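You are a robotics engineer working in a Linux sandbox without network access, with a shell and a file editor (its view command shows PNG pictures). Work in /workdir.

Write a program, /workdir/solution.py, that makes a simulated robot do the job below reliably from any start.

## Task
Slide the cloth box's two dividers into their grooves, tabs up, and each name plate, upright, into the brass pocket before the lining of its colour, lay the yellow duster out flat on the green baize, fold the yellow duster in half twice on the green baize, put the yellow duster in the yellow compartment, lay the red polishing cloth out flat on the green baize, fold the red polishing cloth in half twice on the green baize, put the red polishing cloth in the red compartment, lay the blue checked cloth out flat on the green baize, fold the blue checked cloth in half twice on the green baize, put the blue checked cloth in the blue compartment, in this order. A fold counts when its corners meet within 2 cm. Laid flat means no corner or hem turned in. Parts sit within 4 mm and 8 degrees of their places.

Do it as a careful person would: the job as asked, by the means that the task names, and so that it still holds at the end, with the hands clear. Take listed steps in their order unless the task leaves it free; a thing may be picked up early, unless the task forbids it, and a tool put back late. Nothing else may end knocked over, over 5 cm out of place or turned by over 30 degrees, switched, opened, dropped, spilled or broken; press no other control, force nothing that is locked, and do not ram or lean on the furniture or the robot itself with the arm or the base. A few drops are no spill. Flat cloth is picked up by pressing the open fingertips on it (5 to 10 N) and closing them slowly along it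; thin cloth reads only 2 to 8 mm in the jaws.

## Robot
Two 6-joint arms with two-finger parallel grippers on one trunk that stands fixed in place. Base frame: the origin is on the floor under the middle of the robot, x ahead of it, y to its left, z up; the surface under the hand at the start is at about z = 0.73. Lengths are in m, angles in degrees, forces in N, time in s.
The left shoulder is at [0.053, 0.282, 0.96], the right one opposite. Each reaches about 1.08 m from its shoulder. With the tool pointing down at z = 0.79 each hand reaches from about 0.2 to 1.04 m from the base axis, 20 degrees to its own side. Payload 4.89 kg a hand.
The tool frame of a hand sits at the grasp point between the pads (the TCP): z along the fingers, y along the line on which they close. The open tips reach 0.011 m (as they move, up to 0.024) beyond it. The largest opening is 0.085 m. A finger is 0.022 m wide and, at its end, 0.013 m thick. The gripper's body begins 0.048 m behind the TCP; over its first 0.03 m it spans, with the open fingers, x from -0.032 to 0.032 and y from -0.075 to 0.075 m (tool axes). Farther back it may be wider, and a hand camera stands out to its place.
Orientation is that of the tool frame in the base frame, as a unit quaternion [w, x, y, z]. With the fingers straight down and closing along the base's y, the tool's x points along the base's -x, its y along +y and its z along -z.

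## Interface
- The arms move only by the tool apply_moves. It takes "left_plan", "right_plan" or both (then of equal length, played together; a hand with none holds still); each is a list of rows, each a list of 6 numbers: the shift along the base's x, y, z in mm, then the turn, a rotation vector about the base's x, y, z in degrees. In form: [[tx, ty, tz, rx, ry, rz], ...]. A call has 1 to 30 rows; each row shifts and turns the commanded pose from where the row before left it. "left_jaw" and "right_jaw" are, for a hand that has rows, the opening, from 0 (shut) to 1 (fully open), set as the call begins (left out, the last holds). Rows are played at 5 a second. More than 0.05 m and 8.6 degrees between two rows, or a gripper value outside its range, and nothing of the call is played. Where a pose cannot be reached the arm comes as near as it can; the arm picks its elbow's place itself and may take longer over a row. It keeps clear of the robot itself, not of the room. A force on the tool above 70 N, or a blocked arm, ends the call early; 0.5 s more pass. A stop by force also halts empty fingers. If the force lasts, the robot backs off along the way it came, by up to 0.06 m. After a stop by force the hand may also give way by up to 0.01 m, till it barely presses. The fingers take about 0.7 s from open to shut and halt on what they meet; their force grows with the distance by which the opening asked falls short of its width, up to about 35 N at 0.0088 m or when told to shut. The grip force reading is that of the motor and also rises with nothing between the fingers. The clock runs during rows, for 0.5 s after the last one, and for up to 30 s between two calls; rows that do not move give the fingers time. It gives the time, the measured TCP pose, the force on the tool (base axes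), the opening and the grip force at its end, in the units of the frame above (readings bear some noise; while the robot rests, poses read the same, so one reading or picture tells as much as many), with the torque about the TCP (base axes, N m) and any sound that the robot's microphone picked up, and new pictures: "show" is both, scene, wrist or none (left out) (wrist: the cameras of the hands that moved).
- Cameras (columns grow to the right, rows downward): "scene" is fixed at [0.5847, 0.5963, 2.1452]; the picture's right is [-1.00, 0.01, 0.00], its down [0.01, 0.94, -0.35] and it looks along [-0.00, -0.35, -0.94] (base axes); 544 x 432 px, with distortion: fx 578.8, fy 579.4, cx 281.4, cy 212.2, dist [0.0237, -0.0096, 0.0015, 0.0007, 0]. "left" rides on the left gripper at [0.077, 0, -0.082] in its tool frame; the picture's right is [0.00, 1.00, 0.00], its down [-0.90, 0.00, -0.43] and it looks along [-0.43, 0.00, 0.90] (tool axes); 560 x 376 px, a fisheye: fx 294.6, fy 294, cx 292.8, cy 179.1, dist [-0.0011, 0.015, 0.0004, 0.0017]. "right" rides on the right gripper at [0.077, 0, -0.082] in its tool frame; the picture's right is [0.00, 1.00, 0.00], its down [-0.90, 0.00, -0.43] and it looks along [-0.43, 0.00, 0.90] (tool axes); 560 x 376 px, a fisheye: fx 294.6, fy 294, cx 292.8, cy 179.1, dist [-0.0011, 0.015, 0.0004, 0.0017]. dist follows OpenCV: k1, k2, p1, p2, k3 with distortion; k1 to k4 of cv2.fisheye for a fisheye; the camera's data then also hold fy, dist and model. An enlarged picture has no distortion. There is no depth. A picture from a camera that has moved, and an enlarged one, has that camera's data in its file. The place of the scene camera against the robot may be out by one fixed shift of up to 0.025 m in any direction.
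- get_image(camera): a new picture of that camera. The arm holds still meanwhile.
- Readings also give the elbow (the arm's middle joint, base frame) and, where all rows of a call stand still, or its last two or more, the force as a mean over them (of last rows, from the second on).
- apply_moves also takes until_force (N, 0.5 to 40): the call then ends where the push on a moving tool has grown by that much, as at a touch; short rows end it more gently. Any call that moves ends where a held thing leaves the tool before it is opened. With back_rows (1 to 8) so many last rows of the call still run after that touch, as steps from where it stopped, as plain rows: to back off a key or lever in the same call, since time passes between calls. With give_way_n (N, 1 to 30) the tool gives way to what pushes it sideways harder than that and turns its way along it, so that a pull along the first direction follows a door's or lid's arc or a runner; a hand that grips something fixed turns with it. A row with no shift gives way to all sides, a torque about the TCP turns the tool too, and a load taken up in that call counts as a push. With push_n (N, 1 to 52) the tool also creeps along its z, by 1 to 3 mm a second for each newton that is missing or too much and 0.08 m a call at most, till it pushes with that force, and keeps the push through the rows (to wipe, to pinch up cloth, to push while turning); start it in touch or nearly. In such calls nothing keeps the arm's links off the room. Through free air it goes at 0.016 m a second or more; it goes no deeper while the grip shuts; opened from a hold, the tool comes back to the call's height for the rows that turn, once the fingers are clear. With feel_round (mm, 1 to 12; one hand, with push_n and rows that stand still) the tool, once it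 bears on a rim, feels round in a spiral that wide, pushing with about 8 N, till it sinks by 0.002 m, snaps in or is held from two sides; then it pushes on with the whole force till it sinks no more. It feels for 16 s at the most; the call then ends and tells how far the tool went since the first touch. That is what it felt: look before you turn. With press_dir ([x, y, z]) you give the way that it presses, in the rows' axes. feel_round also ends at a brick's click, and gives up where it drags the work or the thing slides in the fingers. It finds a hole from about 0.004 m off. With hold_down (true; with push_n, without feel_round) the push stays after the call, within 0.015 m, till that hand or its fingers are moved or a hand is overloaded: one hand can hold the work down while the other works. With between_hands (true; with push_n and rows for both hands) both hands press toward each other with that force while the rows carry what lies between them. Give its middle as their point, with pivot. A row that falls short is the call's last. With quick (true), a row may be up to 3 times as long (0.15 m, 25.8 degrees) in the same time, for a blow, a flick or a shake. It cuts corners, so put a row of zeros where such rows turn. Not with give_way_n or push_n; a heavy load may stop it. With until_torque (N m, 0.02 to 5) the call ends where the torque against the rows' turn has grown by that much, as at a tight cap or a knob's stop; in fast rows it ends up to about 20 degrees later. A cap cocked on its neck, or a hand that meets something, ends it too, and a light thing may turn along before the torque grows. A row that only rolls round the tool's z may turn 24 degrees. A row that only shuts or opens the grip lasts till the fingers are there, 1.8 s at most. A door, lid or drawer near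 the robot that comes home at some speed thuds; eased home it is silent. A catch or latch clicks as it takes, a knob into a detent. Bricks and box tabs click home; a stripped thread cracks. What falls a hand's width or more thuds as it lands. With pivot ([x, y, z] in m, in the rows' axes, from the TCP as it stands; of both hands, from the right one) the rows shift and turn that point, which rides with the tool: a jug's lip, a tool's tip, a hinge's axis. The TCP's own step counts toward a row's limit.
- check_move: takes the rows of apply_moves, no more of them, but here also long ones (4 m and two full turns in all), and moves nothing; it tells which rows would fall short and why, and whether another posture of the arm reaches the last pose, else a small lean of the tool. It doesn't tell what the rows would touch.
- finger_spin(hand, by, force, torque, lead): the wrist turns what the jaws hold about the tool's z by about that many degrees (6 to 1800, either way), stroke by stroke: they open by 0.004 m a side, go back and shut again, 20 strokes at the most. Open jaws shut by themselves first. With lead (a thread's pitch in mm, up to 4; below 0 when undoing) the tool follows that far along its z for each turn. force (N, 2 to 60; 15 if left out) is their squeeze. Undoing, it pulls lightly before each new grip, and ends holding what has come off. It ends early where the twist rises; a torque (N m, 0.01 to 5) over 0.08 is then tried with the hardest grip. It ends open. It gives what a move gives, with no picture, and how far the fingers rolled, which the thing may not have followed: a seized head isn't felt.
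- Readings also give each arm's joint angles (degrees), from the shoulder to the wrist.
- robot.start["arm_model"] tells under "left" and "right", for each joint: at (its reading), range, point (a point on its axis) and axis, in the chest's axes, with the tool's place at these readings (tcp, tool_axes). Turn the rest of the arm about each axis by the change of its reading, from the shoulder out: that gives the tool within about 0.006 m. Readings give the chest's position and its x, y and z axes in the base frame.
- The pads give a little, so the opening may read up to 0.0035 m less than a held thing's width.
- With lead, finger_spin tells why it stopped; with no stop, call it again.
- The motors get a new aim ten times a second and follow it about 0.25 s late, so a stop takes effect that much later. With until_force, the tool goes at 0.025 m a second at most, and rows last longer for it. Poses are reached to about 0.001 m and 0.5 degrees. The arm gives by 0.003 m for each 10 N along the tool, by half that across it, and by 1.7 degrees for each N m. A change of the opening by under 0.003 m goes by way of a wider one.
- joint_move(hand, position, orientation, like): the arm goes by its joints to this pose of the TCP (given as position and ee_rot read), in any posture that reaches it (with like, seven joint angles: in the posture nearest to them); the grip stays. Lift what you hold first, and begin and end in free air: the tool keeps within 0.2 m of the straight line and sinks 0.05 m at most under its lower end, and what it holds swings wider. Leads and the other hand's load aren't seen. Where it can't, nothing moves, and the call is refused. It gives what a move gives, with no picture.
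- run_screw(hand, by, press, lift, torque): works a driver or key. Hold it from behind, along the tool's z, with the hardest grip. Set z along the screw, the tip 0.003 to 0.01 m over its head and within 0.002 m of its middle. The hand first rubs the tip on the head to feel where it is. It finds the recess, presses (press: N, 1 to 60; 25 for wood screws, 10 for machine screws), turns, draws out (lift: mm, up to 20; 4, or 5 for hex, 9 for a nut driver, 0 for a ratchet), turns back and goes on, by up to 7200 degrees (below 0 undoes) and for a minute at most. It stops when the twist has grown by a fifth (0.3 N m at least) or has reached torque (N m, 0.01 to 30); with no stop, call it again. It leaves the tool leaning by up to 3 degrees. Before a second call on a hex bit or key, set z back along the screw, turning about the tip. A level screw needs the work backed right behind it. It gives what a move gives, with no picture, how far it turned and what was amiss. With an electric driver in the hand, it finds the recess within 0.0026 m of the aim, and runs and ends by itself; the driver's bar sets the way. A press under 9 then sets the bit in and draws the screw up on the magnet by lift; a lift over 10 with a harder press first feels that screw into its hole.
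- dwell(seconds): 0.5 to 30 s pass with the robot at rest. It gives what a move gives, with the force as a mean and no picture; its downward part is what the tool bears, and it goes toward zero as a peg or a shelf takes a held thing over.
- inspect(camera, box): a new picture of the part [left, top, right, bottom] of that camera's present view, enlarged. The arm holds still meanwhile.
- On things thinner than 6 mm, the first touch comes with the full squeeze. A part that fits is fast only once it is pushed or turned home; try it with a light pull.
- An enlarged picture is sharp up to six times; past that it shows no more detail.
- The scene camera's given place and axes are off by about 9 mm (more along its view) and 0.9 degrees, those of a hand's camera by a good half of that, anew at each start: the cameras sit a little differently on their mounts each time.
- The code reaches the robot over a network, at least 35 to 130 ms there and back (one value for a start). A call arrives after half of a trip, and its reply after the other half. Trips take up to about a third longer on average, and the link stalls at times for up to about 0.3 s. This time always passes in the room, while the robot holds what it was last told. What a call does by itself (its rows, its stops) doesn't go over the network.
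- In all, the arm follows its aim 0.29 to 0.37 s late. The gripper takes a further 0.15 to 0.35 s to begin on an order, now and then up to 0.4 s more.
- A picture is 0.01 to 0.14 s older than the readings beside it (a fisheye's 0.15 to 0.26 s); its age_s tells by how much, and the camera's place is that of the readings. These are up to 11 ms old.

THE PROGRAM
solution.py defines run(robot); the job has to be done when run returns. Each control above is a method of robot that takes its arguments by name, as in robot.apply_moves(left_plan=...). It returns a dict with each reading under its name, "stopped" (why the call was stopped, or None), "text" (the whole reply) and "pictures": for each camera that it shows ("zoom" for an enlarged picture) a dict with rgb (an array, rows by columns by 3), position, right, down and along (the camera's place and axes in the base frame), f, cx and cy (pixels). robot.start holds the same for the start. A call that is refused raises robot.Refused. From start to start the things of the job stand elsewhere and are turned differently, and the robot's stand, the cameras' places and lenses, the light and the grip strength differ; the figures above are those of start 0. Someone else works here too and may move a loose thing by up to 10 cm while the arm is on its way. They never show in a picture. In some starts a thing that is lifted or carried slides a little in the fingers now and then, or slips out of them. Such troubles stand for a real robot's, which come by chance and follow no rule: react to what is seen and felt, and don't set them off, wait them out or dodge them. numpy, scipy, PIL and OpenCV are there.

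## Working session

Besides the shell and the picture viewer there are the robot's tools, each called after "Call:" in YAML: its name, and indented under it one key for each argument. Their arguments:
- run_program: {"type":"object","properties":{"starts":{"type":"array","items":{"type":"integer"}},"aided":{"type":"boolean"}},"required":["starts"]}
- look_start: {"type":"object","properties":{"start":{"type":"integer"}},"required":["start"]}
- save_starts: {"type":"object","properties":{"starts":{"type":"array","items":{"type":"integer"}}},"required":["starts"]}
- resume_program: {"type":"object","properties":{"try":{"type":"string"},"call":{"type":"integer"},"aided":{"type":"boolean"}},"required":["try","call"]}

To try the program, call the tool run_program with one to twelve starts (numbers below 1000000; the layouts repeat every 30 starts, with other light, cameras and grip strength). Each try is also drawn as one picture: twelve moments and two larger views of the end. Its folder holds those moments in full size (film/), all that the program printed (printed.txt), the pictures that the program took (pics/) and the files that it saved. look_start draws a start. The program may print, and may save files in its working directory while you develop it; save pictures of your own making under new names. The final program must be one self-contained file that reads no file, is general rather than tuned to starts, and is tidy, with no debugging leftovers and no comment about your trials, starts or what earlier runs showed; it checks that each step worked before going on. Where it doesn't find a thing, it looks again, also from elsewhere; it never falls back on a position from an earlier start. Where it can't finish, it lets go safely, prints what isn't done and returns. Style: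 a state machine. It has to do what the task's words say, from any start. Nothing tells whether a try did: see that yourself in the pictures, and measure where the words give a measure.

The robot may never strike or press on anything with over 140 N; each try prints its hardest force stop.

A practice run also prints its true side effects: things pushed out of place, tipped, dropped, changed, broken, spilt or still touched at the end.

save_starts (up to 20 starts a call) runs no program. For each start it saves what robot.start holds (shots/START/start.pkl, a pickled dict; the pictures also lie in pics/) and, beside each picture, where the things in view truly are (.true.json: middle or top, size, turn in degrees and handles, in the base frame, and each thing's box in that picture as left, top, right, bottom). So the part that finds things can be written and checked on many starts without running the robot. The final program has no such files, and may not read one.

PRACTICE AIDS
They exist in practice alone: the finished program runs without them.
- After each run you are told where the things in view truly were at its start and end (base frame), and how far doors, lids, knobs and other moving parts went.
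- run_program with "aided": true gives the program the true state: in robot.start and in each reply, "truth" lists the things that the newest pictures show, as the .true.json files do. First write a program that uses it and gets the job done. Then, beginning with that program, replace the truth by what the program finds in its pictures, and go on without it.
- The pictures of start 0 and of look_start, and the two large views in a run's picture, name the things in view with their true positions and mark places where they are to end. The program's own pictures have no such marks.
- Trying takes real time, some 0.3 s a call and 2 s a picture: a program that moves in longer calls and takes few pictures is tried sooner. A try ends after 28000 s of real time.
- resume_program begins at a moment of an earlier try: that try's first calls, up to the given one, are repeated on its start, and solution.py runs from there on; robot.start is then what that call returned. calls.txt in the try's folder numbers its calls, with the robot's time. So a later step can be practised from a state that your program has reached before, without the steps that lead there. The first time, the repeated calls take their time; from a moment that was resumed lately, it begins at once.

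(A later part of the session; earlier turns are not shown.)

```bash
cd /workdir; cat src/c_table.py src/e_outline.py src/f_pair.py
```

```text
# ---------------------------------------------------------------- the table

BAIZE_HALF = (0.1525, 0.175)
TABLE_HALF_WIDTH = 0.52
TABLE_DEPTH = 0.54
NOMINAL_LEVEL = 0.73


def green_middle(views):
    """The middle of the baize as these views show it, or None."""
    plan = Plan((0.1, -1.0), (1.2, 1.0), NOMINAL_LEVEL, 0.004)
    green = sum(coloured(view.colours(plan.points), "green") for view in views) > 0
    rows, columns = np.nonzero(biggest_patch(morph(green, cv2.MORPH_OPEN, 5)))
    if len(rows) * plan.cell ** 2 < 0.04:
        return None
    low = plan.place([np.percentile(columns, 0.5), np.percentile(rows, 0.5)])
    high = plan.place([np.percentile(columns, 99.5), np.percentile(rows, 99.5)])
    if np.any(np.abs(high - low - 2 * np.array(BAIZE_HALF)) > 0.06):
        return None
    return (low + high) / 2


def calibrate(views, middle, level, level_sigma):
    """Fit the baize's place and the hand cameras' mounts to the baize's edges."""
    def edges(n):
        return [(a, b, between("green", "pale")) for a, b in sides(Pose.flat(*n[:4])(rectangle(*BAIZE_HALF)))]

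    def cameras(n, view):
        return view.given.nudged(n[4:10] if view.camera == "left" else n[10:16])

    n, support = fit_edges(views, edges, [*middle[:2], level, 0] + [0] * 12,
                           [0.03, 0.03, level_sigma, 3] + [4, 4, 4, 0.5, 0.5, 0.5] * 2,
                           [0.03, 0.01, 0.003, 0.001], cameras)
    dbg("calibration", n, support)  #DBG
    if np.sort(support)[1] < 60:
        raise Trouble("too little of the baize's edge was seen")
    return Pose.flat(*n[:4]), {"left": n[4:10], "right": n[10:16]}


class Table:
    """Where the baize and the table are, and the places where idle hands wait."""

    def __init__(self, body):
        self.body = body
        self.middle = self.level = self.near = None

    def at(self, x, y, height=0.0):
        """A point given from the middle of the baize."""
        return np.array([self.middle[0] + x, self.middle[1] + y, self.level + height])

    def waiting_pose(self, hand):
        spot = self.at(-0.08, 0.44 * SIDE[hand], 0.25)
        spot[:2] = self.body.arms[hand].base[:2] + unit(spot[:2] - self.body.arms[hand].base[:2]) * np.clip(
            np.linalg.norm(spot[:2] - self.body.arms[hand].base[:2]), 0.4, 0.75)
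        return self.body.stance(hand, spot)

    def send(self, goals, jaws=None, rest=0):
        """Bring empty hands to these poses over the top of things; None sends a hand to wait."""
        body = self.body
        goals = {hand: goal or self.waiting_pose(hand) for hand, goal in goals.items()}
        goals = {hand: goal for hand, goal in goals.items() if hand in (jaws or ()) or not body.is_at(hand, goal)}
        if not goals:
            return
        paths = {}
        for hand, goal in goals.items():
            here = body.pose(hand)
            paths[hand] = [self.raised(hand, here), self.raised(hand, goal), goal]
        keep = [k for k in range(2) if any(
            np.linalg.norm(path[k].p - (path[2] if k else body.pose(hand)).p) > 0.005 for hand, path in paths.items())]
        paths = {hand: [path[k] for k in keep + [2]] for hand, path in paths.items()}
        if len(paths) == 1 or body.passable(paths):
            body.hurry(paths, jaws=jaws, rest=rest)
            return
        for hand in sorted(paths, key=lambda hand: not body.passable({hand: paths[hand]})):
            body.hurry({hand: paths[hand]}, jaws={hand: jaws[hand]} if hand in (jaws or ()) else None, rest=rest)

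    def raised(self, hand, pose):
        return Pose(at(pose.p, max(pose.p[2], self.level + 0.125)), pose.r)

    def find_baize(self):
        body = self.body
        views = [View(camera, picture) for camera, picture in body.robot.start["pictures"].items()]
        middle = green_middle(views)
        for sideways in (0.12, 0.12, -0.2):
            if middle is not None:
                break
            body.shift({hand: [0, sideways * SIDE[hand], 0] for hand in HANDS})
            views += [body.look(camera) for camera in HANDS + ("scene",)]
            middle = green_middle(views[-3:])
            middle = green_middle(views) if middle is None else middle
        if middle is None:
            raise Trouble("the green baize was not found")
        self.middle, self.level = middle, NOMINAL_LEVEL

    def survey(self):
        """Find the baize, calibrate both hand cameras on it, and feel the table's height."""
        body = self.body
        self.find_baize()
        views = []
        for hand in HANDS:
            goals = {OTHER[hand]: None}
            for yaw, distance, lean in ((70, 0.30, 0), (0, 0.27, 14), (-70, 0.30, 0), (0, 0.37, 0)):
                goals[hand] = body.viewpoint(hand, self.at(0, 0), distance, yaw * SIDE[hand], 17, lean)
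                if len(goals) == 2:
                    self.send({OTHER[hand]: None})
                self.send({hand: goals[hand]}, rest=2)
                views.append(body.look(hand))
                goals = {}
        baize, _ = calibrate(views, self.middle, self.level, 0.02)
        self.middle, self.level = baize.p[:2], baize.p[2]
        hand = "right" if body.reaches("right", Pose(self.at(0, -0.1, 0.1), pointing())) else "left"
        self.level = self.feel_level(hand)
        baize, mounts = calibrate(views, self.middle, self.level, 1e-6)
        self.middle = baize.p[:2]
        body.mounts.update(mounts)
        self.near = self.find_near_edge(views)
        body.wall = self.near + TABLE_DEPTH - 0.01
        dbg("table", self.middle, self.level, self.near)  #DBG
        return views

    def feel_level(self, hand):
        body = self.body
        spot = Pose(self.at(0, 0.1 * SIDE[hand], 0.125), pointing())
        self.send({OTHER[hand]: None, hand: spot}, jaws={hand: 0.02})
        body.travel({hand: [Pose(at(spot.p, self.level + tip_reach(0.02) + 0.012), spot.r)]}, step=0.03)
        if body.shift({hand: -0.024 * UP}, step=0.003, until_force=3):
            raise Trouble("the table was not felt where it was seen")
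        body.stay([hand], 3)
        level = body.pose(hand).p[2] - tip_reach(0.02)
        dbg("touch", level, body.force(hand))  #DBG
        body.shift({hand: 0.1 * UP}, jaws={hand: WIDEST})
        return level

    def find_near_edge(self, views):
        def edges(n):
            return [(at((n[0], self.middle[1] + 0.17), self.level), at((n[0], self.middle[1] - 0.17), self.level),
                     lambda a, b: coloured(a, "pale") & (a.sum(-1) > 1.1 * b.sum(-1)))]

        guess = self.middle[0] - BAIZE_HALF[0] - 0.017
        n, _ = fit_edges(views, edges, [guess], [0.01], [0.008, 0.002])
        return n[0]

    def free(self, plan, views):
        """The cells of a plan that no obstacle stands on."""
        mask = np.ones(plan.shape, bool)
        for blocks in self.body.obstacles.values():
            for place, half in blocks:
                mask &= ~plan.region(place(rectangle(*half[:2] + 0.002)))
        return mask
# ---------------------------------------------------------------- a cloth's outline

Corner = namedtuple("Corner", "tip legs angle blunt")


class Outline:
    """The outline of the cloth of one colour on the table, counter-clockwise."""

    def __init__(self, views, colour, plan, allowed=None):
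        seen = np.array([view.sees(plan.points) for view in views])
        colours = np.array([view.colours(plan.points) for view in views])
        cloth = np.array([morph(coloured(c, colour), cv2.MORPH_CLOSE, 7 if colour == "blue" else 3) for c in colours])
        mask = np.all(cloth | ~seen, axis=0) & seen.any(axis=0)
        if allowed is not None:
            mask &= allowed
        self.plan = plan
        self.mask = biggest_patch(morph(mask, cv2.MORPH_OPEN, 3))
        self.picture = (colours * seen[..., None]).sum(0) / np.maximum(seen.sum(0), 1)[..., None]  #DBG
        contours, _ = cv2.findContours(self.mask.astype(np.uint8), cv2.RETR_EXTERNAL, cv2.CHAIN_APPROX_NONE)
        if not contours:
            raise Trouble(f"nothing {colour} was seen where it was looked for")
        self.points = plan.place(contours[0][:, 0])
        x, y = self.points.T
        area = np.sum(x * np.roll(y, -1) - y * np.roll(x, -1)) / 2
        self.points, self.area = self.points[::1 if area > 0 else -1], abs(area)
        self.mask = plan.region(self.points)
        rows, columns = np.nonzero(self.mask)
        self.middle = plan.place([columns.mean(), rows.mean()])
        unseen = ~seen.any(axis=0)
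        unseen[[0, -1]] = unseen[:, [0, -1]] = True
        self.cut_off = np.sum(morph(unseen, cv2.MORPH_DILATE, 5) & self.mask) * plan.cell > 0.03
        self.corners = self.find_corners() if self.area > 0.002 else []

    def covers(self, points):
        return sample(self.mask.astype(np.float32), self.plan.pixel(points)) > 0.5

    def gap(self, point):
        return np.linalg.norm(self.points - point, axis=1).min()

    def leg(self, index, sense):
        """The straight stretch that leaves the outline's point: a point of it, its way and its length."""
        run = np.roll(self.points, -index, axis=0)
        run = np.vstack([run[:1], run[:0:-1]]) if sense < 0 else run
        first = int(0.008 / self.plan.cell)
        last = first + 4
        while last < len(run) // 2:
            chord = run[last] - run[first]
            if np.abs((run[first:last] - run[first]) @ across(unit(chord))).max() > 0.002 + 0.02 * np.linalg.norm(chord):
                break
            last += 2
        part = run[first:min(last - 3, first + int(0.07 / self.plan.cell))]
        way = np.linalg.svd(part - part.mean(0))[2][0]
        return part.mean(0), way * np.sign(way @ (run[last] - run[0])), np.linalg.norm(run[last - 2] - run[0])

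    def find_corners(self):
        """The outline's convex bends, each with the two straight legs that meet in it."""
        arm = int(0.02 / self.plan.cell)
        before = self.points - np.roll(self.points, arm, axis=0)
        after = np.roll(self.points, -arm, axis=0) - self.points
        bend = np.degrees(np.arctan2(before[:, 0] * after[:, 1] - before[:, 1] * after[:, 0], np.sum(before * after, 1)))
        corners = []
        while bend.max() > 40:
            index = int(np.argmax(bend))
            bend[np.arange(index - arm, index + arm + 1) % len(bend)] = 0
            (p, u, a), (q, v, b) = self.leg(index, 1), self.leg(index, -1)
            angle = np.degrees(np.arccos(np.clip(u @ v, -1, 1)))
            tip = p + u * ((q - p) @ across(v)) / (u @ across(v)) if 50 < angle < 130 else self.points[index]
            corners.append(Corner(tip, ((u, a), (v, b)), angle, self.gap(tip)))
        return corners

    def frame(self):
        """The corners of the smallest rectangle round it: near right, far right, far left, near left."""
        box = cv2.boxPoints(cv2.minAreaRect((self.points * 1000).astype(np.float32))).astype(float) / 1000
        return np.array(sorted(box, key=lambda p: heading(p - box.mean(0))))

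    def corner_near(self, point, within=0.035):
        near = [corner for corner in self.corners if np.linalg.norm(corner.tip - point) < within]
        return min(near, key=lambda corner: np.linalg.norm(corner.tip - point), default=None)

    def quadrilateral(self):
        """Its four outermost points, in the order of frame."""
        frame = self.frame()
        return np.array([self.points[np.argmax(self.points @ unit(p - frame.mean(0)))] for p in frame])

    def ends(self):
        """The middles of its two short sides, if it is oblong."""
        a, b, c, _ = frame = self.frame()
        return self.edge_middles(unit(max(b - a, c - b, key=np.linalg.norm)), frame.mean(0))

    def edge_middles(self, way, middle):
        """Where a line through middle enters and leaves it, moved sideways to the middle of those edges."""
        found = []
        for out in (-way, way):
            along, aside = (self.points - middle) @ out, (self.points - middle) @ across(way)
            depth = np.median(along[(along > 0) & (np.abs(aside) < 0.02)])
            band = aside[(along > depth - 0.045) & (along < depth - 0.02)]
            found.append(middle + out * depth + across(way) * (np.percentile(band, 15) + np.percentile(band, 85)) / 2)
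        return found

    def straying(self, polygon):
        """How far the outline gets from a polygon."""
        contour = (polygon * 1000).astype(np.float32)
        return max(abs(cv2.pointPolygonTest(contour, tuple(p), True)) for p in self.points[::3] * 1000) / 1000
# ---------------------------------------------------------------- both hands on a cloth

LEANS = sorted(product(range(-30, 50, 10), repeat=2), key=lambda leans: leans[0] ** 2 + leans[1] ** 2)
LOOSE = 0.018
PINCH = 0.044


class Stand(namedtuple("Stand", "x y height angle span tilt", defaults=[0.0])):
    """A place of the two hands side by side, their fingers closing across the line between them.

    x, y is the middle between the fingertips, height their height over the table, angle the
    heading from the right to the left, and tilt how far the fingers point to the pair's front.
    """

    @staticmethod
    def on(left, right, height=0.0):
        return Stand(*(left + right)[:2] / 2, height, 90 + wrap(heading(left - right) - 90),
                     np.linalg.norm((left - right)[:2]))

    @property
    def middle(self):
        return np.array([self.x, self.y])

    @property
    def front(self):
        return toward(self.angle - 90)

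    def point(self, hand):
        return self.middle + toward(self.angle) * SIDE[hand] * self.span / 2

    def moved(self, by=(0.0, 0.0), **changes):
        return self._replace(x=self.x + by[0], y=self.y + by[1], **changes)

    def toward(self, other, share):
        return Stand(*(np.array(self) + share * (np.array(other) - self)))


class Pair:
    """The two hands working together on the table."""

    def __init__(self, body, table):
        self.body, self.table = body, table
        self.leans = None

    def present(self):
        left, right = (self.body.pose(hand)([0, 0, tip_reach(0)]) for hand in HANDS)
        return Stand.on(left, right, (left[2] + right[2]) / 2 - self.table.level)

    def hand_at(self, hand, stand, lean, opening):
        """A hand's pose at a stand, leaning so far outward; off the table it tilts as need be."""
        inward = stand.angle - (180 if hand == "left" else 0)
        point = at(stand.point(hand), self.table.level + stand.height)
        for more in (0,) if stand.height < 0.002 else (0, 12, -12, 24, -24, 36, -36):
            r = turn(at(-toward(stand.angle), 0) * (stand.tilt + more)) @ pointing(inward, lean, inward)
            pose = tips_at(point, r, opening)
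            if self.body.reaches(hand, pose) and (stand.height > 0.1 or self.body.room(pose, opening) > 0.004):
                return pose
        return None

    def unbroken(self, hand, poses):
        """Whether the wrist can go from each of these poses to the next without turning the long way round."""
        return np.all(np.abs(np.diff([self.body.arms[hand].yaw(pose) for pose in poses])) < 150)

    def plan(self, stands, openings, leans=None):
        """The least leans with which both hands can take these stands, and their poses there; or None."""
        known = {}

        def path(hand, lean):
            if (hand, lean) not in known:
                poses = list(takewhile(bool, (self.hand_at(hand, s, lean, w) for s, w in zip(stands, openings))))
                known[hand, lean] = poses if len(poses) == len(stands) and self.unbroken(hand, poses) else None
            return known[hand, lean]

        for left, right in ([leans] if leans else []) + LEANS:
            if path("left", left) and path("right", right):
                paths = {"left": path("left", left), "right": path("right", right)}
                if all(self.body.clearance(dict(zip(HANDS, poses))) > 0.003 for poses in zip(*paths.values())):
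                    return (left, right), paths
        return None

    def route(self, stands, opening=0.0, start=None, leans=None):
        """The leans and paths that take the hands from start through these stands, or None."""
        marks = []
        for last, stand in zip([start or self.present(), *stands], stands):
            count = int(abs(stand.angle - last.angle) // 30) + 1
            marks += [last.toward(stand, (k + 1) / count) for k in range(count)]
        planned = self.plan(marks, [opening] * len(marks), leans)
        if planned:
            return planned
        paths = {hand: [] for hand in HANDS}
        for mark in marks:
            planned = self.plan([mark], [opening], leans if mark.height < 0.07 else None)
            if planned is None:
                return None
            for hand in HANDS:
                paths[hand] += planned[1][hand]
        return (planned[0], paths) if all(self.unbroken(hand, paths[hand]) for hand in HANDS) else None

    def prepare(self, stand, onward):
        """Choose leans for a pinch at a stand; tells whether the hands can get there and go on from it."""
        planned = abs(stand.angle - 90) < 125 and self.plan([stand, stand], [PINCH, 0])
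        route = planned and self.route([stand.moved(height=0.09), stand, *onward], leans=planned[0])
        if route and self.body.passable(route[1]):
            self.leans = planned[0]
            return True
        return False

    def move(self, stands, opening=0.0, brisk=False, **how):
        """Go through stands, keeping the present leans where that can be done."""
        route = self.route(stands, opening, leans=self.leans)
        if route is None:
            raise Trouble("the two hands cannot go that way together")
        self.leans, paths = route
        (self.body.hurry if brisk else self.body.travel)(paths, **how)

    def to_lookout(self):
        """Bring the empty hands over the baize, each camera over its half."""
        here, there = self.present(), Stand(*self.table.middle, 0.27, 90, 0.19)
        wide = {hand: WIDEST for hand in HANDS}
        route = here.span < 0.4 and self.route([here.moved(height=max(here.height, 0.11)), there])
        if route and self.body.passable(route[1]):
            self.body.hurry(route[1], jaws=wide, rest=2)
        else:
            self.table.send({hand: path[0] for hand, path in self.plan([there], [0])[1].items()}, jaws=wide, rest=2)
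        self.leans = None

    def pinch(self, stand, inward=None):
        """Pinch at a stand. Given the way into the cloth, the inner fingers pin it and the outer ones scoop."""
        leans = self.leans
        self.move([stand.moved(height=0.09)], PINCH, brisk=True, jaws={hand: PINCH for hand in HANDS}, rest=1)
        self.leans = leans
        self.move([stand.moved(height=0.02), stand.moved(height=0.0005)], PINCH, step=0.025)
        if inward is None:
            self.body.pinch(HANDS)
        else:
            self.body.press(HANDS)
            self.body.sweep({hand: -inward for hand in HANDS}, PINCH, 0)
        if not all(self.body.holds_cloth(hand) for hand in HANDS):
            raise Trouble("the cloth was not caught by both hands")

    def stretch(self):
        """Draw the hands apart until the cloth is taut; gives the span at which it is barely so."""
        if self.body.shift({hand: [0, 0.1 * SIDE[hand], 0] for hand in HANDS}, step=0.005, until_force=2):
            raise Trouble("the cloth did not come taut between the hands")
        return self.present().span - 0.006

    def let_go(self, stand, way):
        """Ease the fingers open, and draw them off so that what they held falls that way."""
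        self.body.stay(HANDS, 1, jaw=LOOSE)
        offs = [stand.moved(way * far, height=stand.height + 0.025) for far in (0.03, 0.02, 0.01, 0.0)]
        self.move([next((off for off in offs if self.plan([off], [LOOSE])), offs[-1])], LOOSE, step=0.013)

    def iron(self, stand, way):
        """Pin the cloth with the rear fingers just behind a stand, and stroke the front ones out over its hem."""
        start = stand.moved(-0.014 * way, tilt=0.0)
        self.move([start.moved(height=0.035)], jaws={hand: 0 for hand in HANDS}, rest=1)
        self.move([start.moved(height=0.0005)], step=0.015)
        self.body.press(HANDS)
        self.body.sweep({hand: way for hand in HANDS}, 0, 0.034)
        self.body.shift({hand: 0.04 * UP for hand in HANDS})


# ---------------------------------------------------------------- one hand on a cloth

BITE = 0.032


class Single:
    """One hand working on the table, its fingers closing along a given way."""

    def __init__(self, body, table, hand, way, quarter):
        """quarter is the hand's yaw counted from the way: 90 or -90."""
        self.body, self.table, self.hand = body, table, hand
        self.way, self.quarter = way, quarter

    def tips(self, point, height, lean=0.0, opening=0.0):
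        """The pose with the fingertips over a point, pointing along the way by lean; None if it cannot be taken."""
        for roll in (0, 10, -10, 20, -20, 30, -30):
            r = turn(at(self.way, 0) * roll) @ pointing(heading(self.way) + self.quarter, lean, heading(self.way))
            pose = tips_at(at(point, self.table.level + height), r, opening)
            if self.body.reaches(self.hand, pose) and self.body.room(pose, opening) > 0.003:
                return pose
        return None

    def awkwardness(self, poses):
        """How far the poses lean and turn the wrist; infinite if they cannot be taken one after the other."""
        if not all(poses):
            return np.inf
        arm = self.body.arms[self.hand]
        yaws = np.array([arm.yaw(pose) - arm.heading(pose) for pose in poses])
        if np.any(np.abs(np.diff(yaws)) > 170):
            return np.inf
        return np.mean([abs(pose.r[2, 0]) for pose in poses]) * 200 + np.abs(yaws).max() / 10

    def over_edge(self, edge):
        """The poses that bring the open fingers down on an edge that the way leads into."""
        return [self.tips(edge + self.way * (BITE - PINCH / 2), height, 3, PINCH) for height in (0.1, 0.025, 0.001)]

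    def scoop(self, edge):
        """Pin the cloth with the inner finger, and scoop all layers of its edge up against it with the outer one."""
        body, hand = self.body, self.hand
        above, *down = self.over_edge(edge)
        self.table.send({OTHER[hand]: None, hand: above}, jaws={hand: PINCH}, rest=1)
        body.travel({hand: down}, step=0.025)
        body.press([hand])
        body.sweep({hand: -self.way}, PINCH, 0)
        if not body.holds_cloth(hand):
            raise Trouble("the cloth's edge was not caught")

    def let_go(self, way):
        self.body.stay([self.hand], 1, jaw=0.022)
        self.body.shift({self.hand: at(way * 0.033, 0.022)}, step=0.013)

    def stroke(self, point):
        """Pin the cloth at a point with one finger, and stroke along the way with the other."""
        body, hand = self.body, self.hand
        above, down = (self.tips(point, height) for height in (0.035, 0.001))
        if above and down:
            body.travel({hand: [above]}, jaws={hand: 0}, rest=1)
            body.travel({hand: [down]}, step=0.015)
            body.press([hand])
            body.sweep({hand: self.way}, 0, 0.048)
            body.shift({hand: 0.04 * UP})
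```

```bash
cd /workdir; cat src/g_cloth.py; cat exp/common.py exp/cm.py exp/e17.py; cat build.py
```

```text
# ---------------------------------------------------------------- a cloth

SIDE_LENGTH = 0.272
HEM_INSET = 0.008
END_INSET = 0.016
HEM_BEYOND_TIPS = 0.031

Hold = namedtuple("Hold", "kind a b inward")


def squareness(corner):
    """How much a bend of the outline looks like one of the cloth's own corners, from 0 to 1."""
    shortest = min(length for _, length in corner.legs)
    return float(np.exp(-((corner.angle - 92) / 20) ** 2 - (corner.blunt / 0.015) ** 2) * min(1, shortest / 0.05))


def on_hem(kind, a, b, inward):
    """The hold of a hem by its two ends."""
    way = unit(b - a)
    inward = across(way) * np.sign(across(way) @ inward)
    return Hold(kind, a + END_INSET * way + HEM_INSET * inward, b - END_INSET * way + HEM_INSET * inward, inward)


def holds(outline, rng):
    """Ways to take hold of a cloth that is not yet flat, each with how promising it is."""
    for p, q in combinations(outline.corners, 2):
        way, length = unit(q.tip - p.tip), np.linalg.norm(q.tip - p.tip)
        (u, _), (p_in, _) = sorted(p.legs, key=lambda leg: -leg[0] @ way)
        (v, _), (q_in, _) = sorted(q.legs, key=lambda leg: leg[0] @ way)
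        straight = min(u @ way, -v @ way) > np.cos(np.radians(18)) and p_in @ q_in > 0
        score = min(squareness(p), squareness(q)) * np.exp(-((length - SIDE_LENGTH + 0.004) / 0.018) ** 2)
        if straight and score > 0.15:
            hold = on_hem("hem", p.tip, q.tip, p_in + q_in)
            yield 3 + score + 0.3 * hold.inward[0] + rng.uniform(0, 0.15), hold
    for p, q in sides(outline.quadrilateral()) if outline.area > 0.045 else ():
        ends = [outline.corner_near(point, 0.02) for point in (p, q)]
        score = sum(squareness(end) for end in ends if end) / 2 + rng.uniform(0, 0.3)
        if 0.21 < np.linalg.norm(q - p) < 0.3:
            yield 1.3 + score, on_hem("side", p, q, outline.middle - p)
    for corner in outline.corners:
        for (u, run), (v, other) in (corner.legs, corner.legs[::-1]):
            if run > 0.12 and squareness(corner) > 0.1:
                score = squareness(corner) * rng.uniform(0.3, 0.6) + 6 * min(run, 0.22) + 4 * min(other, 0.15) - 0.6
                yield score, on_hem("leg", corner.tip, corner.tip + u * min(run, rng.uniform(0.2, 0.25)), v)
    for angle in rng.uniform(0, 180, 6):
        reach = outline.points @ toward(angle)
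        a, b = (p + 0.018 * unit(outline.middle - p) for p in outline.points[[np.argmin(reach), np.argmax(reach)]])
        yield 0.65 + np.linalg.norm(a - b), Hold("span", a, b, None)


class Cloth:
    """One cloth, and the moves that lay it out and fold it."""

    def __init__(self, colour, body, table):
        self.colour, self.body, self.table = colour, body, table
        self.pair = Pair(body, table)
        self.rng = np.random.default_rng(0)
        self.tried = []
        self.missed = False

    def outline(self, views, low, high, height=0.002):
        plan = Plan(low, high, self.table.level + height, 0.001)
        return Outline(views, self.colour, plan, self.table.free(plan, views))

    def look(self, height=0.002):
        """The cloth's outline on the baize, from both hands."""
        self.pair.to_lookout()
        middle = self.table.middle
        return self.outline([self.body.look(hand) for hand in HANDS], middle - (0.2, 0.25), middle + (0.2, 0.25), height)

    def ends(self, outline):
        """Places to pinch a heap at, as (point, way into it); those farthest from its middle tend to come first."""
        picks = {int(np.argmax(outline.points @ toward(angle))) for angle in range(0, 360, 20)}
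        ends = sorted(outline.points[list(picks)],
                      key=lambda p: -np.linalg.norm(p - outline.middle) * self.rng.uniform(0.85, 1.15))
        return [(p + 0.022 * unit(outline.middle - p), unit(outline.middle - p)) for p in ends] + [
            (outline.middle, toward(angle)) for angle in (0, 90)]

    def catch(self, outline):
        """Pinch a heap by an end with one hand; gives the hand."""
        body, table = self.body, self.table
        for point, inward in self.ends(outline):
            options = []
            for hand, quarter in product(HANDS, (90, -90)):
                single = Single(body, table, hand, inward, quarter)
                poses = [single.tips(point, height, 2, PINCH) for height in (0.1, 0.018, 0.0)]
                options.append((single.awkwardness(poses) - 60 * SIDE[hand] * (point[1] - table.middle[1] / 2), hand, poses))
            cost, hand, poses = min(options, key=lambda option: option[0])
            if cost == np.inf:
                continue
            dbg_outline("heap", outline, [point])  #DBG
            table.send({OTHER[hand]: None, hand: poses[0]}, jaws={hand: PINCH})
            body.travel({hand: poses[1:2]}, step=0.03)
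            body.shift({hand: -0.025 * UP}, step=0.005, until_force=4)
            body.press([hand])
            body.sweep({hand: -inward}, PINCH, 0)
            body.shift({hand: 0.06 * UP})
            if not body.holds_cloth(hand):
                raise Trouble("the heap was not caught")
            return hand
        raise Trouble("there is no room to take hold of the heap")

    def trail(self, hand):
        """Let the cloth hang from one hand, and trail it across the baize."""
        body, table, side = self.body, self.table, SIDE[hand]
        here = body.pose(hand)
        marks = [table.at(-0.02, 0.19 * side, 0.39), table.at(-0.02, 0.17 * side, 0.3),
                 table.at(-0.02, -0.08 * side, 0.07), table.at(-0.02, -0.15 * side, 0.04)]
        path = [body.stance(hand, at(here.p, table.level + 0.39), body.arms[hand].yaw(here))]
        body.travel({hand: path + [body.stance(hand, mark) for mark in marks]})
        body.stay([hand], 1, jaw=0.02)
        body.shift({hand: [0, -0.03 * side, 0]})
        body.shift({hand: 0.08 * UP})

    def hanging(self, stand):
        slack = max(stand.span - 0.02, 0.09)
        return [stand.moved(height=0.06, span=slack), stand.moved(height=0.2, span=slack),
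                Stand(self.table.middle[0] - 0.11, self.table.middle[1], 0.29, 90, slack)]

    def spread(self, outline):
        """Make one attempt to lay the cloth flat, by the most promising hold that the hands can take."""
        def promise(entry):
            score, hold = entry
            return score - (0.8 if outline.area < 0.06 else 0.1) * self.tried[-3:].count(hold.kind) ** 2 / 2

        for _, hold in sorted(holds(outline, self.rng), key=promise, reverse=True) if outline.area > 0.016 else ():
            for stand in sorted((Stand.on(hold.a, hold.b), Stand.on(hold.b, hold.a)), key=lambda s: abs(s.angle - 90)):
                if self.missed and hold.inward is not None:
                    stand = stand._replace(tilt=3 * np.sign(hold.inward @ stand.front))
                if self.pair.prepare(stand, self.hanging(stand)):
                    dbg_outline(self.colour, outline, [hold.a, hold.b], hold.kind)  #DBG
                    dbg("hold", hold.kind, np.array(stand), self.missed)  #DBG
                    self.tried.append(hold.kind)
                    return self.lay(hold, stand)
        self.tried.append("heap")
        return self.trail(self.catch(outline))

    def lay(self, hold, stand):
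        """Pinch at a stand, let the cloth hang taut between the hands, and trail it down on the baize."""
        pair, (x, y) = self.pair, self.table.middle
        scooping, self.missed = self.missed, True
        pair.pinch(stand, hold.inward if scooping else None)
        *lift, hang = self.hanging(stand)
        pair.move(lift, step=0.05)
        self.missed = False
        pair.leans = None
        pair.move([hang], step=0.05)
        span = pair.stretch()
        dbg("taut", stand.span, span)  #DBG
        whole_hem = hold.kind in ("hem", "side", "leg") and 0.21 < span < 0.26
        end = Stand(x + (0.106 if whole_hem else 0.09), y, 0.01, 90, span)
        while not pair.plan([end, end.moved((0.03, 0), height=0.035)], [LOOSE] * 2, pair.leans) and end.x > x:
            end = end.moved((-0.004, 0))
        back = self.table.near - 0.02 if whole_hem else x - 0.155
        pair.move([end._replace(x=back, height=0.28), end._replace(x=back, height=0.235),
                   end.moved((-0.065, 0), height=0.04), end], step=0.04)
        pair.let_go(end, toward(0))
        if whole_hem:
            pair.iron(end, toward(0))

    def fold_once(self, corners, first):
        """Take a hem by its ends, and turn it over onto the opposite one."""
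        pair = self.pair
        near_right, far_right, far_left, near_left = corners
        hems = [(far_left, far_right), (near_left, near_right)][::first]
        for hem, opposite in (hems, hems[::-1]):
            hold = on_hem("hem", *hem, opposite[0] - hem[0])
            goal = on_hem("hem", *opposite, -hold.inward)
            stand, way = Stand.on(hold.a, hold.b), -goal.inward
            end = Stand.on(goal.a, goal.b).moved(-way * (HEM_BEYOND_TIPS - HEM_INSET), height=0.01, span=stand.span)
            arc = [stand.toward(end, share).moved(height=height)
                   for share, height in ((0.2, 0.04), (0.47, 0.085), (0.72, 0.07), (0.93, 0.025))] + [end]
            if pair.prepare(stand, arc):
                dbg("fold one", way, np.array(stand), np.array(end), pair.leans)  #DBG
                pair.pinch(stand)
                pair.move(arc, step=0.025, rest=1)
                pair.let_go(end, way)
                spy("released1")  #DBG
                return pair.iron(end, way)
        raise Trouble("the first fold is out of the hands' reach")

    def fold_twice(self, strip, lean):
        """Take one end of the strip by its middle, and turn it over onto the other end."""
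        ends = strip.ends()
        options = []
        for (near, far), hand, quarter, more in product((ends, ends[::-1]), HANDS, (90, -90), (0, 15, 35)):
            single = Single(self.body, self.table, hand, unit(far - near), quarter)
            start, end = near + single.way * BITE, far - single.way * BITE
            tip = min(lean + more, 0)
            arc = [single.tips(start + share * (end - start), height, tip * part) for share, height, part in (
                (0.07, 0.03, 0), (0.26, 0.07, 0), (0.5, 0.085, 0.5), (0.79, 0.06, 1), (0.96, 0.02, 1), (1, 0.006, 1))]
            cost = single.awkwardness(single.over_edge(near) + arc) + more - 3 * SIDE[hand] * single.way[1]
            options.append((cost, single, near, end, arc, tip))
        cost, single, near, end, arc, tip = min(options, key=lambda option: option[0])
        if cost == np.inf:
            raise Trouble("the second fold is out of the hands' reach")
        dbg("fold two", single.hand, single.way, single.quarter, tip, cost)  #DBG
        single.scoop(near)
        self.body.travel({single.hand: arc}, step=0.025, rest=1)
        spy("held2", single.hand)  #DBG
        single.let_go(single.way)
        spy("released2", single.hand)  #DBG
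        single.stroke(end - 0.018 * single.way)
        return single, end
import pickle, os
def setup(robot):
    if 'arm_model' not in robot.start or 'left_position' not in robot.start:
        st=pickle.load(open(f'/workdir/shots/{start_number()}/start.pkl','rb'))
        r=robot.apply_moves(left_plan=[[0]*6])
        r['arm_model']=st['arm_model']; r['chest position']=st['chest position']; robot.start=r
    body=Body(robot); table=Table(body)
    f=f'/workdir/dev/cal/{start_number()}.pkl'
    if os.path.exists(f):
        m,table.middle,table.level,table.near=pickle.load(open(f,'rb')); body.mounts.update(m); body.wall=table.near+TABLE_DEPTH-0.01
    else:
        table.survey(); dbg_save(f,(body.mounts,table.middle,table.level,table.near))
    return body,table
def scene(body,table,half=0.3):
    v=View('scene',pickle.load(open(f'/workdir/shots/{start_number()}/start.pkl','rb'))['pictures']['scene'])
    c=v.project(table.at(0,0,0.03)); r=half*v.focal[0]/np.linalg.norm(v.pose.p-table.at(0,0))
    return body.look('scene',[max(c[0]-r*1.25,0),max(c[1]-r,0),min(c[0]+r*1.25,543),min(c[1]+r,431)])
def plan_image(view,table,name,marks=(),half=(0.2,0.26),centre=None):
    c=table.middle if centre is None else centre[:2]
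    plan=Plan(c-half,c+half,table.level+0.002,0.001)
    im=np.ascontiguousarray(view.colours(plan.points))
    for m in marks: cv2.circle(im,tuple(int(x) for x in plan.pixel(m)),5,(255,0,255),1)
    dbg_image(name,im[::-1,::-1])
def outline(view,table,colour,centre=None,half=(0.2,0.26)):
    c=table.middle if centre is None else centre[:2]
    plan=Plan(c-half,c+half,table.level+0.002,0.001)
    m=biggest_patch(morph(morph(coloured(view.colours(plan.points),colour),cv2.MORPH_CLOSE,7),cv2.MORPH_OPEN,3))
    cs,_=cv2.findContours(m.astype(np.uint8),cv2.RETR_EXTERNAL,cv2.CHAIN_APPROX_NONE)
    return plan.place(max(cs,key=len)[:,0]),m.sum()*1e-6
def pinch(body,table,poses,width=0.04,high=0.05):
    hands=list(poses)
    table.send({h:Pose(at(p.p,table.level+0.125),p.r) for h,p in poses.items()},jaws={h:width for h in hands})
    body.travel({h:[Pose(at(p.p,table.level+high),p.r)] for h,p in poses.items()},step=0.03)
    for h in hands:
        body.shift({h:-(high-0.015)*UP},step=0.005,until_force=4)
    body.stay(hands,2,push_n=7)
    body.stay(hands,2,jaw=0,push_n=7)

def tail(o,r=0.03):
    k=np.argmin(o[:,0]); n=len(o)
    def walk(s):
        j=k
        while np.linalg.norm(o[j%n]-o[k])<r: j+=s
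        return unit(o[j%n]-o[k])
    a,b=walk(1),walk(-1)
    dbg('tail',o[k],np.degrees(np.arccos(a@b)))
    return o[k],unit(a+b)
def grip_pose(body,hand,p,d,z):
    best=None
    for off in (90,-90):
        yaw=wrap(heading(d)+off)
        c=abs(wrap(yaw-body.outward(hand,p)))+0.5*abs(wrap(-135*SIDE[hand]+off-body.outward(hand,p)))
        if best is None or c<best[0]: best=(c,yaw,off)
    return body.stance(hand,at(p,z),best[1]),best[2]
def lay_two(body,table,off,name,final=False,start=0.17,inw=135):
    x0=table.near-table.middle[0]-0.06
    def P(h,x,d,z): return Pose(table.at(x,SIDE[h]*d/2,z),pointing(wrap(-inw*SIDE[h]+off[h])))
    up={h:Pose(at(body.pose(h).p,table.level+0.30),body.pose(h).r) for h in HANDS}
    mid=(up['left'].p+up['right'].p)/2
    up={h:Pose(mid+unit(up[h].p-mid)*0.10,up[h].r) for h in HANDS}
    body.travel({h:[up[h],P(h,x0,0.2,0.33)] for h in HANDS},step=0.035)
    body.shift({h:[0,0.075*SIDE[h],0] for h in HANDS},step=0.005,until_force=3)
    body.stay(HANDS,2)
    d=body.pose('left').p[1]-body.pose('right').p[1]; dbg('taut',d,body.force('left'),body.force('right'))
    d-=0.006
    scene(body,table)
    body.travel({h:[P(h,x0,d,0.11),P(h,x0+0.06,d,0.06)] for h in HANDS},step=0.04)
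    body.travel({h:[P(h,0.08,d,0.05),P(h,0.115,d,0.032)] for h in HANDS},step=0.03)
    return d
def top_view(body,table,h,name):
    table.send({h:body.viewpoint(h,table.at(-0.0,0.0),0.39,0,13,10,-90*SIDE[h])},rest=2,jaws={h:WIDEST})
    v=body.look(h); plan_image(v,table,name); return v

def own(body,h):
    return body.look(h,[293-75,179-25,293+75,179+125])
def watch(body,table,h,p,az,dist=0.2,lean=55):
    """hand h looks at p from the side, pointing toward az"""
    pose=body.viewpoint(h,p,dist,az,12,lean,az)
    table.send({h:pose},rest=2,jaws={h:WIDEST})
def zoom_at(body,h,p,half=0.06):
    v=View(h,body.robot.start['pictures'][h]) if False else None
    pose=body.pose(h); R=pose.r
    cam=Pose(pose(CAMERA),R@np.array([[0,1,0],[-0.9,0,-0.43],[-0.43,0,0.9]]).T)
    c=cam.inverse()(p); r=np.hypot(c[0],c[1]); a=np.arctan2(r,c[2]); px=c[:2]/r*a*294+[290,182]
    w=half/np.linalg.norm(c)*294
    return body.look(h,[max(px[0]-w*1.4,0),max(px[1]-w,0),min(px[0]+w*1.4,559),min(px[1]+w,375)])
def take_tail(body,table,h,colour,off,name,w=0.045,inset=0.026):
    for k in range(3):
        v=top_view(body,table,h,name); o,area=outline(v,table,colour)
        tip,d=tail(o)
        pose,off[h]=grip_pose(body,h,tip+inset*d,d,table.level+0.025)
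        pinch(body,table,{h:pose},w)
        body.shift({h:0.06*UP},step=0.02); own(body,h)
        dbg('grip',body.opening(h))
        if body.opening(h)>0.0006: return
def heap(body,table,h,colour,c):
    table.send({OTHER[h]:None,h:body.viewpoint(h,at(c,table.level),0.33,0,14)},rest=2,jaws={h:WIDEST})
    v=body.look(h); o,area=outline(v,table,colour,c,(0.17,0.14)); m=o.mean(0)
    k=np.argmax(np.linalg.norm(o-m,axis=1)); d=unit(m-o[k]); p=o[k]+0.025*d
    yaw=wrap(heading(d)+90,180)
    pinch(body,table,{h:Pose(at(p,0),pointing(yaw))},0.045)
    r=body.pose(h).r; y=0.09*SIDE[h]
    x0=table.near-table.middle[0]-0.06
    body.travel({h:[body.stance(h,at(p,table.level+0.40),yaw),Pose(table.at(x0,y,0.40),pointing(0))]})
    body.travel({h:[Pose(table.at(x0,y,0.12),pointing(0)),Pose(table.at(x0+0.06,y,0.06),pointing(0)),Pose(table.at(0.13,y,0.08),pointing(0)),Pose(table.at(0.15,y+0.03*SIDE[h],0.20),pointing(0))]},step=0.04)
def corner_at(o,k,r=0.03):
    n=len(o); out=[]
    for s in (1,-1):
        j=k
        while np.linalg.norm(o[j%n]-o[k])<r: j+=s
        u=unit(o[j%n]-o[k])
        while abs(j-k)<n//2:
            j+=s; pts=o[np.arange(k,j,s)%n]-o[k]; w=unit(pts[-1])
            if np.abs(pts@across(w)).max()>0.005: break
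            u=w; L=np.linalg.norm(pts[-1])
        out.append((u,np.linalg.norm(o[j%n]-o[k])))
    return out
def heap(body,table,h,colour,c):
    table.send({OTHER[h]:None,h:body.viewpoint(h,at(c,table.level),0.33,0,14)},rest=2,jaws={h:WIDEST})
    v=body.look(h); o,area=outline(v,table,colour,c,(0.17,0.14)); m=o.mean(0)
    k=np.argmax(np.linalg.norm(o-m,axis=1)); d=unit(m-o[k]); p=o[k]+0.018*d
    yaw=wrap(heading(d)+90,180); off=round(wrap(yaw-heading(d)))
    plan_image(v,table,'heap',[p],(0.17,0.14),c)
    pinch(body,table,{h:Pose(at(p,0),pointing(yaw))},0.045)
    s=SIDE[h]; x0=table.near-table.middle[0]-0.05; R=pointing(0)
    body.travel({h:[body.stance(h,at(p,table.level+0.38),yaw),Pose(table.at(x0,-0.08*s,0.38),R)]})
    body.travel({h:[Pose(table.at(x0,-0.1*s,0.12),R),Pose(table.at(x0+0.06,-0.08*s,0.06),R),Pose(table.at(0.11,0.2*s,0.06),R)]},step=0.045)
    return off
def take(body,table,h,colour,off,name,hem=False,w=0.045,inset=0.02):
    for k in range(3):
        v=top_view(body,table,h,name); o,area=outline(v,table,colour)
        k=np.argmax(np.linalg.norm(o-body.pose(OTHER[h]).p[:2],axis=1)) if hem else np.argmin(o[:,0])
        (u1,l1),(u2,l2)=sorted(corner_at(o,k),key=lambda e:-e[1]); d=unit(u1+u2); p=o[k]+inset*d
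        dbg('tail',o[k],np.degrees(np.arccos(u1@u2)),l1,l2,'dist',np.linalg.norm(o[k]-body.pose(OTHER[h]).p[:2]))
        if hem:
            d=unit(u2-u1*(u1@u2)); p=o[k]+u1*min(0.085,l1-0.025)+0.012*d
        plan_image(v,table,name+'m',[p]); 
        pose,off[h]=grip_pose(body,h,p,d,table.level+0.025)
        pinch(body,table,{h:pose},w)
        body.shift({h:0.06*UP},step=0.03); own(body,h)
        dbg('grip',body.opening(h))
        if body.opening(h)>0.0006: return
def lay_two(body,table,off,d0,z_end=0.032,x_end=0.10):
    x0=table.near-table.middle[0]-0.05
    def P(h,x,d,z): return Pose(table.at(x,SIDE[h]*d/2,z),pointing(wrap(-135*SIDE[h]+off[h])))
    mid=(body.pose('left').p+body.pose('right').p)/2
    up={h:Pose(at(mid+unit(at(body.pose(h).p-mid,0))*0.10,table.level+0.27),body.pose(h).r) for h in HANDS}
    body.travel({h:[up[h],P(h,x0,0.2,0.30)] for h in HANDS},step=0.045)
    body.shift({h:[0,0.075*SIDE[h],0] for h in HANDS},step=0.005,until_force=2)
    d=body.pose('left').p[1]-body.pose('right').p[1]; dbg('taut',d,body.force('left'),body.force('right'))
    d-=0.008
    body.travel({h:[P(h,x0,d,0.13),P(h,x0+0.06,d,0.07),P(h,x_end,d,z_end)] for h in HANDS},step=0.04)
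    return d
def top_view(body,table,h,name):
    table.send({h:body.viewpoint(h,table.at(-0.015,0.0),0.39,0,13,8,-90*SIDE[h])},rest=2,jaws={h:WIDEST})
    v=body.look(h); return v
def square(v,table,colour,name):
    o,area=outline(v,table,colour)
    box=cv2.boxPoints(cv2.minAreaRect((o*1000).astype(np.float32)))/1000
    c=box.mean(0); box=np.array(sorted(box,key=lambda p:heading(p-c)))  # near-right, far-right, far-left, near-left
    dbg(name,'area',area,'sides',[round(np.linalg.norm(a-b),4) for a,b in sides(box)],'gaps',[round(np.linalg.norm(o-b,axis=1).min(),4) for b in box],'centre',c-table.middle)
    plan_image(v,table,name,box)
    return box
def truth_of(colour):
    for t in _S.get('truth') or []:
        if t['name'].startswith(colour) and ('cloth' in t['name'] or 'duster' in t['name']): return t
def corners_of(colour):
    t=truth_of(colour); return None if t is None else np.array(t['corners'])
def true_obstacles(body,table):
    from lay import truth
    T=truth(start_number()%30); c=np.array(T['yellow compartment']['top']); box=Pose.flat(c[0],c[1],table.level,T['cloth box']['yaw'])
    B=lambda P,x,y,hx,hy,h:(P*Pose([x,y,0]),np.array([hx,hy,h]))
    O=body.obstacles
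    O['box']=[B(box,0,0,0.269,0.0955,0.05)]+[B(box,x,-0.1,0.0435,0.0095,0.026) for x in (-0.176,0,0.176)]+[B(box,x,-0.0965,0.035,0.008,0.07) for x in (-0.176,0,0.176)]
    for k in ('slotted block','plate block'):
        if k in T:
            t=T[k]; O[k]=[B(Pose.flat(*t['centre'][:2],table.level,t['yaw']),0,0,t['size'][0]/2,t['size'][1]/2,0.07)]
    return box,T
def find(cloth):
    body,table,colour=cloth.body,cloth.table,cloth.colour
    h='right' if colour=='blue' else 'left'
    c=table.at(*{'yellow':(-0.04,0.36),'red':(0.23,0.36),'blue':(0,-0.28)}[colour]); views=[]
    for k,d in enumerate((0.07,-0.07)):
        table.send({OTHER[h]:None,h:body.viewpoint(h,c,0.36,0,14).shifted([0,d,0])},rest=2,jaws={h:WIDEST}); views.append(body.look(h))
    plan=Plan(c[:2]-0.18,c[:2]+0.18,table.level+0.008,0.001)
    ok=table.free(plan,views)
    if colour=='yellow': ok&=plan.points[...,0]<table.middle[0]+0.13
    return Outline(views,colour,plan,ok)
def state(o,colour,name):
    q=o.quadrilateral(); sd=np.array([np.linalg.norm(a-b) for a,b in sides(q)]); cs=[o.corner_near(p,0.02) for p in q]; C=corners_of(colour)
    dbg(name,colour,'area',round(o.area,4),'sides',sd,'stray',round(o.straying(q),4),[c and (round(c.angle),round(c.blunt*1000)) for c in cs],None if C is None else C.tolist())
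    return q,sd,cs
def flat(o,colour):
    q,sd,cs=state(o,colour,'state')
    return sd.min()>0.258 and o.straying(q)<0.012 and o.area>0.0705
def recover(cloth):
    body,table,pair=cloth.body,cloth.table,cloth.pair
    held=[h for h in HANDS if 0.0006<body.opening(h)<0.012 and body.pose(h).p[2]>table.level+0.08]
    free=[h for h in HANDS if h not in held[:1]]
    body.stay(free,1,jaw=0.03); body.shift({h:0.07*UP for h in free})
    if held:
        table.send({free[0]:None}); cloth.trail(held[0])
def fetch(cloth):
    for n in range(4):
        try: cloth.trail(cloth.catch(find(cloth))); return
        except Trouble as e: dbg('trouble',e); recover(cloth)
def flatten(cloth,tries=12,o=None):
    colour=cloth.colour; cloth.tried=[]
    for n in range(tries):
        try:
            o=o or cloth.look()
            if flat(o,colour):
                dbg_outline(colour,o,[],'flat'); dbg('FLAT after',n,cloth.tried); return o
            cloth.spread(o)
        except Trouble as e:
            dbg('trouble',e)
            try: recover(cloth)
            except Trouble as e: dbg('trouble in recovery',e)
        o=None
    raise Trouble('not flat')
def zoom_view(body,h,pts):
    pose=body.pose(h); v=View(h,body.robot.start['pictures'][h]); p0=Pose(body.robot.start[h+'_position'],pointing()); v.pose=pose*(p0.inverse()*v.given)
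    px=v.project(pts); lo=np.clip(px.min(0)-8,0,[558,374]); hi=np.clip(px.max(0)+8,lo+2,[559,375])
    return body.look(h,[*lo,*hi])
def report(cloth,name,o=None):
    C=corners_of(cloth.colour); 
    if C is None: dbg('RES',name,None); return
    d=[round(float(np.linalg.norm(a-b))*1000) for a,b in combinations(C,2)]
    dbg('RES',name,sorted(d),np.round((C-cloth.table.at(0,0))*1000).astype(int).tolist())
def snap(cloth,name):
    body,table=cloth.body,cloth.table; o=cloth.look(0.004); state(o,cloth.colour,name); report(cloth,name); C=corners_of(cloth.colour)
    f=o.frame(); vs=[zoom_view(body,h,np.array([at(p+0.012*unit(p-f.mean(0)),table.level) for p in f])) for h in HANDS]
    half=np.array([0.085,0.155 if name=='strip' else 0.085]); plan=Plan(f.mean(0)-half,f.mean(0)+half,table.level+0.004,0.0006); ims=[]
    for v in vs:
        im=np.ascontiguousarray(v.colours(plan.points))
        for c in C if C is not None else (): cv2.circle(im,tuple(int(x) for x in plan.pixel(c)),2,(255,0,255),-1)
        ims.append(im)
    n=ims[0].shape[1]//2
    dbg_image(name,(np.hstack([ims[1][:,:n],ims[0][:,n:]]) if name=='strip' else ims[int(f.mean(0)[1]<table.middle[1])])[::-1,::-1])
    return o
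def run(robot):
    body,table=setup(robot); box,T=true_obstacles(body,table); S=start_number(); I=[0,1,2,3,4,5,6,7,8,9,19,26].index(S)
    cloth=Cloth(('yellow','red','blue')[I%3],body,table); cloth.rng=np.random.default_rng(S*3+500)
    def watcher(name,h):
        v=body.look(h); report(cloth,name)
        if name=='held2': dbg_image(name,v.rgb[60:330,120:470])
    _S['spy']=watcher
    fetch(cloth); o=None
    for k in range(4):
        if body.readings['t']>400: break
        try:
            o=flatten(cloth,12,o)
            cloth.fold_once(o.quadrilateral(),(1,-1)[(I+k)%2]); o=snap(cloth,'strip')
            single,end=cloth.fold_twice(o,(-35,0)[(I//2+k)%2]); o=snap(cloth,'packet')
            above=single.tips(end,0.1); table.send({OTHER[single.hand]:None,single.hand:above})
            for s in (1,-1): single.stroke(end-0.018*single.way+0.04*s*across(single.way))
            o=snap(cloth,'packet3')
        except Trouble as e:
            dbg('FAILED',e); o=None; recover(cloth)
#!/usr/bin/env python3
"""build.py [experiment.py ...] : development build;  build.py final : the clean file"""
import sys,glob,re
args=sys.argv[1:]
parts=[open(f).read().rstrip('\n')+'\n' for f in sorted(glob.glob('/workdir/src/*.py'))]
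src='\n\n'.join(parts)
hook="import sys; sys.path.insert(0, '/workdir/dev'); from dbg import *; from dbg import _S\n"
open('/workdir/dev/lib.py','w').write(hook+src)
if args==['final']:
    src=''.join(l for l in src.splitlines(True) if not l.rstrip().endswith('#DBG'))
    assert 'dbg' not in src.lower()
else:
    src=hook+src+''.join('\n\n'+open(a).read() for a in (['/workdir/exp/common.py']+args if args else []))
open('/workdir/solution.py','w').write(src)
compile(src,'solution.py','exec')
```

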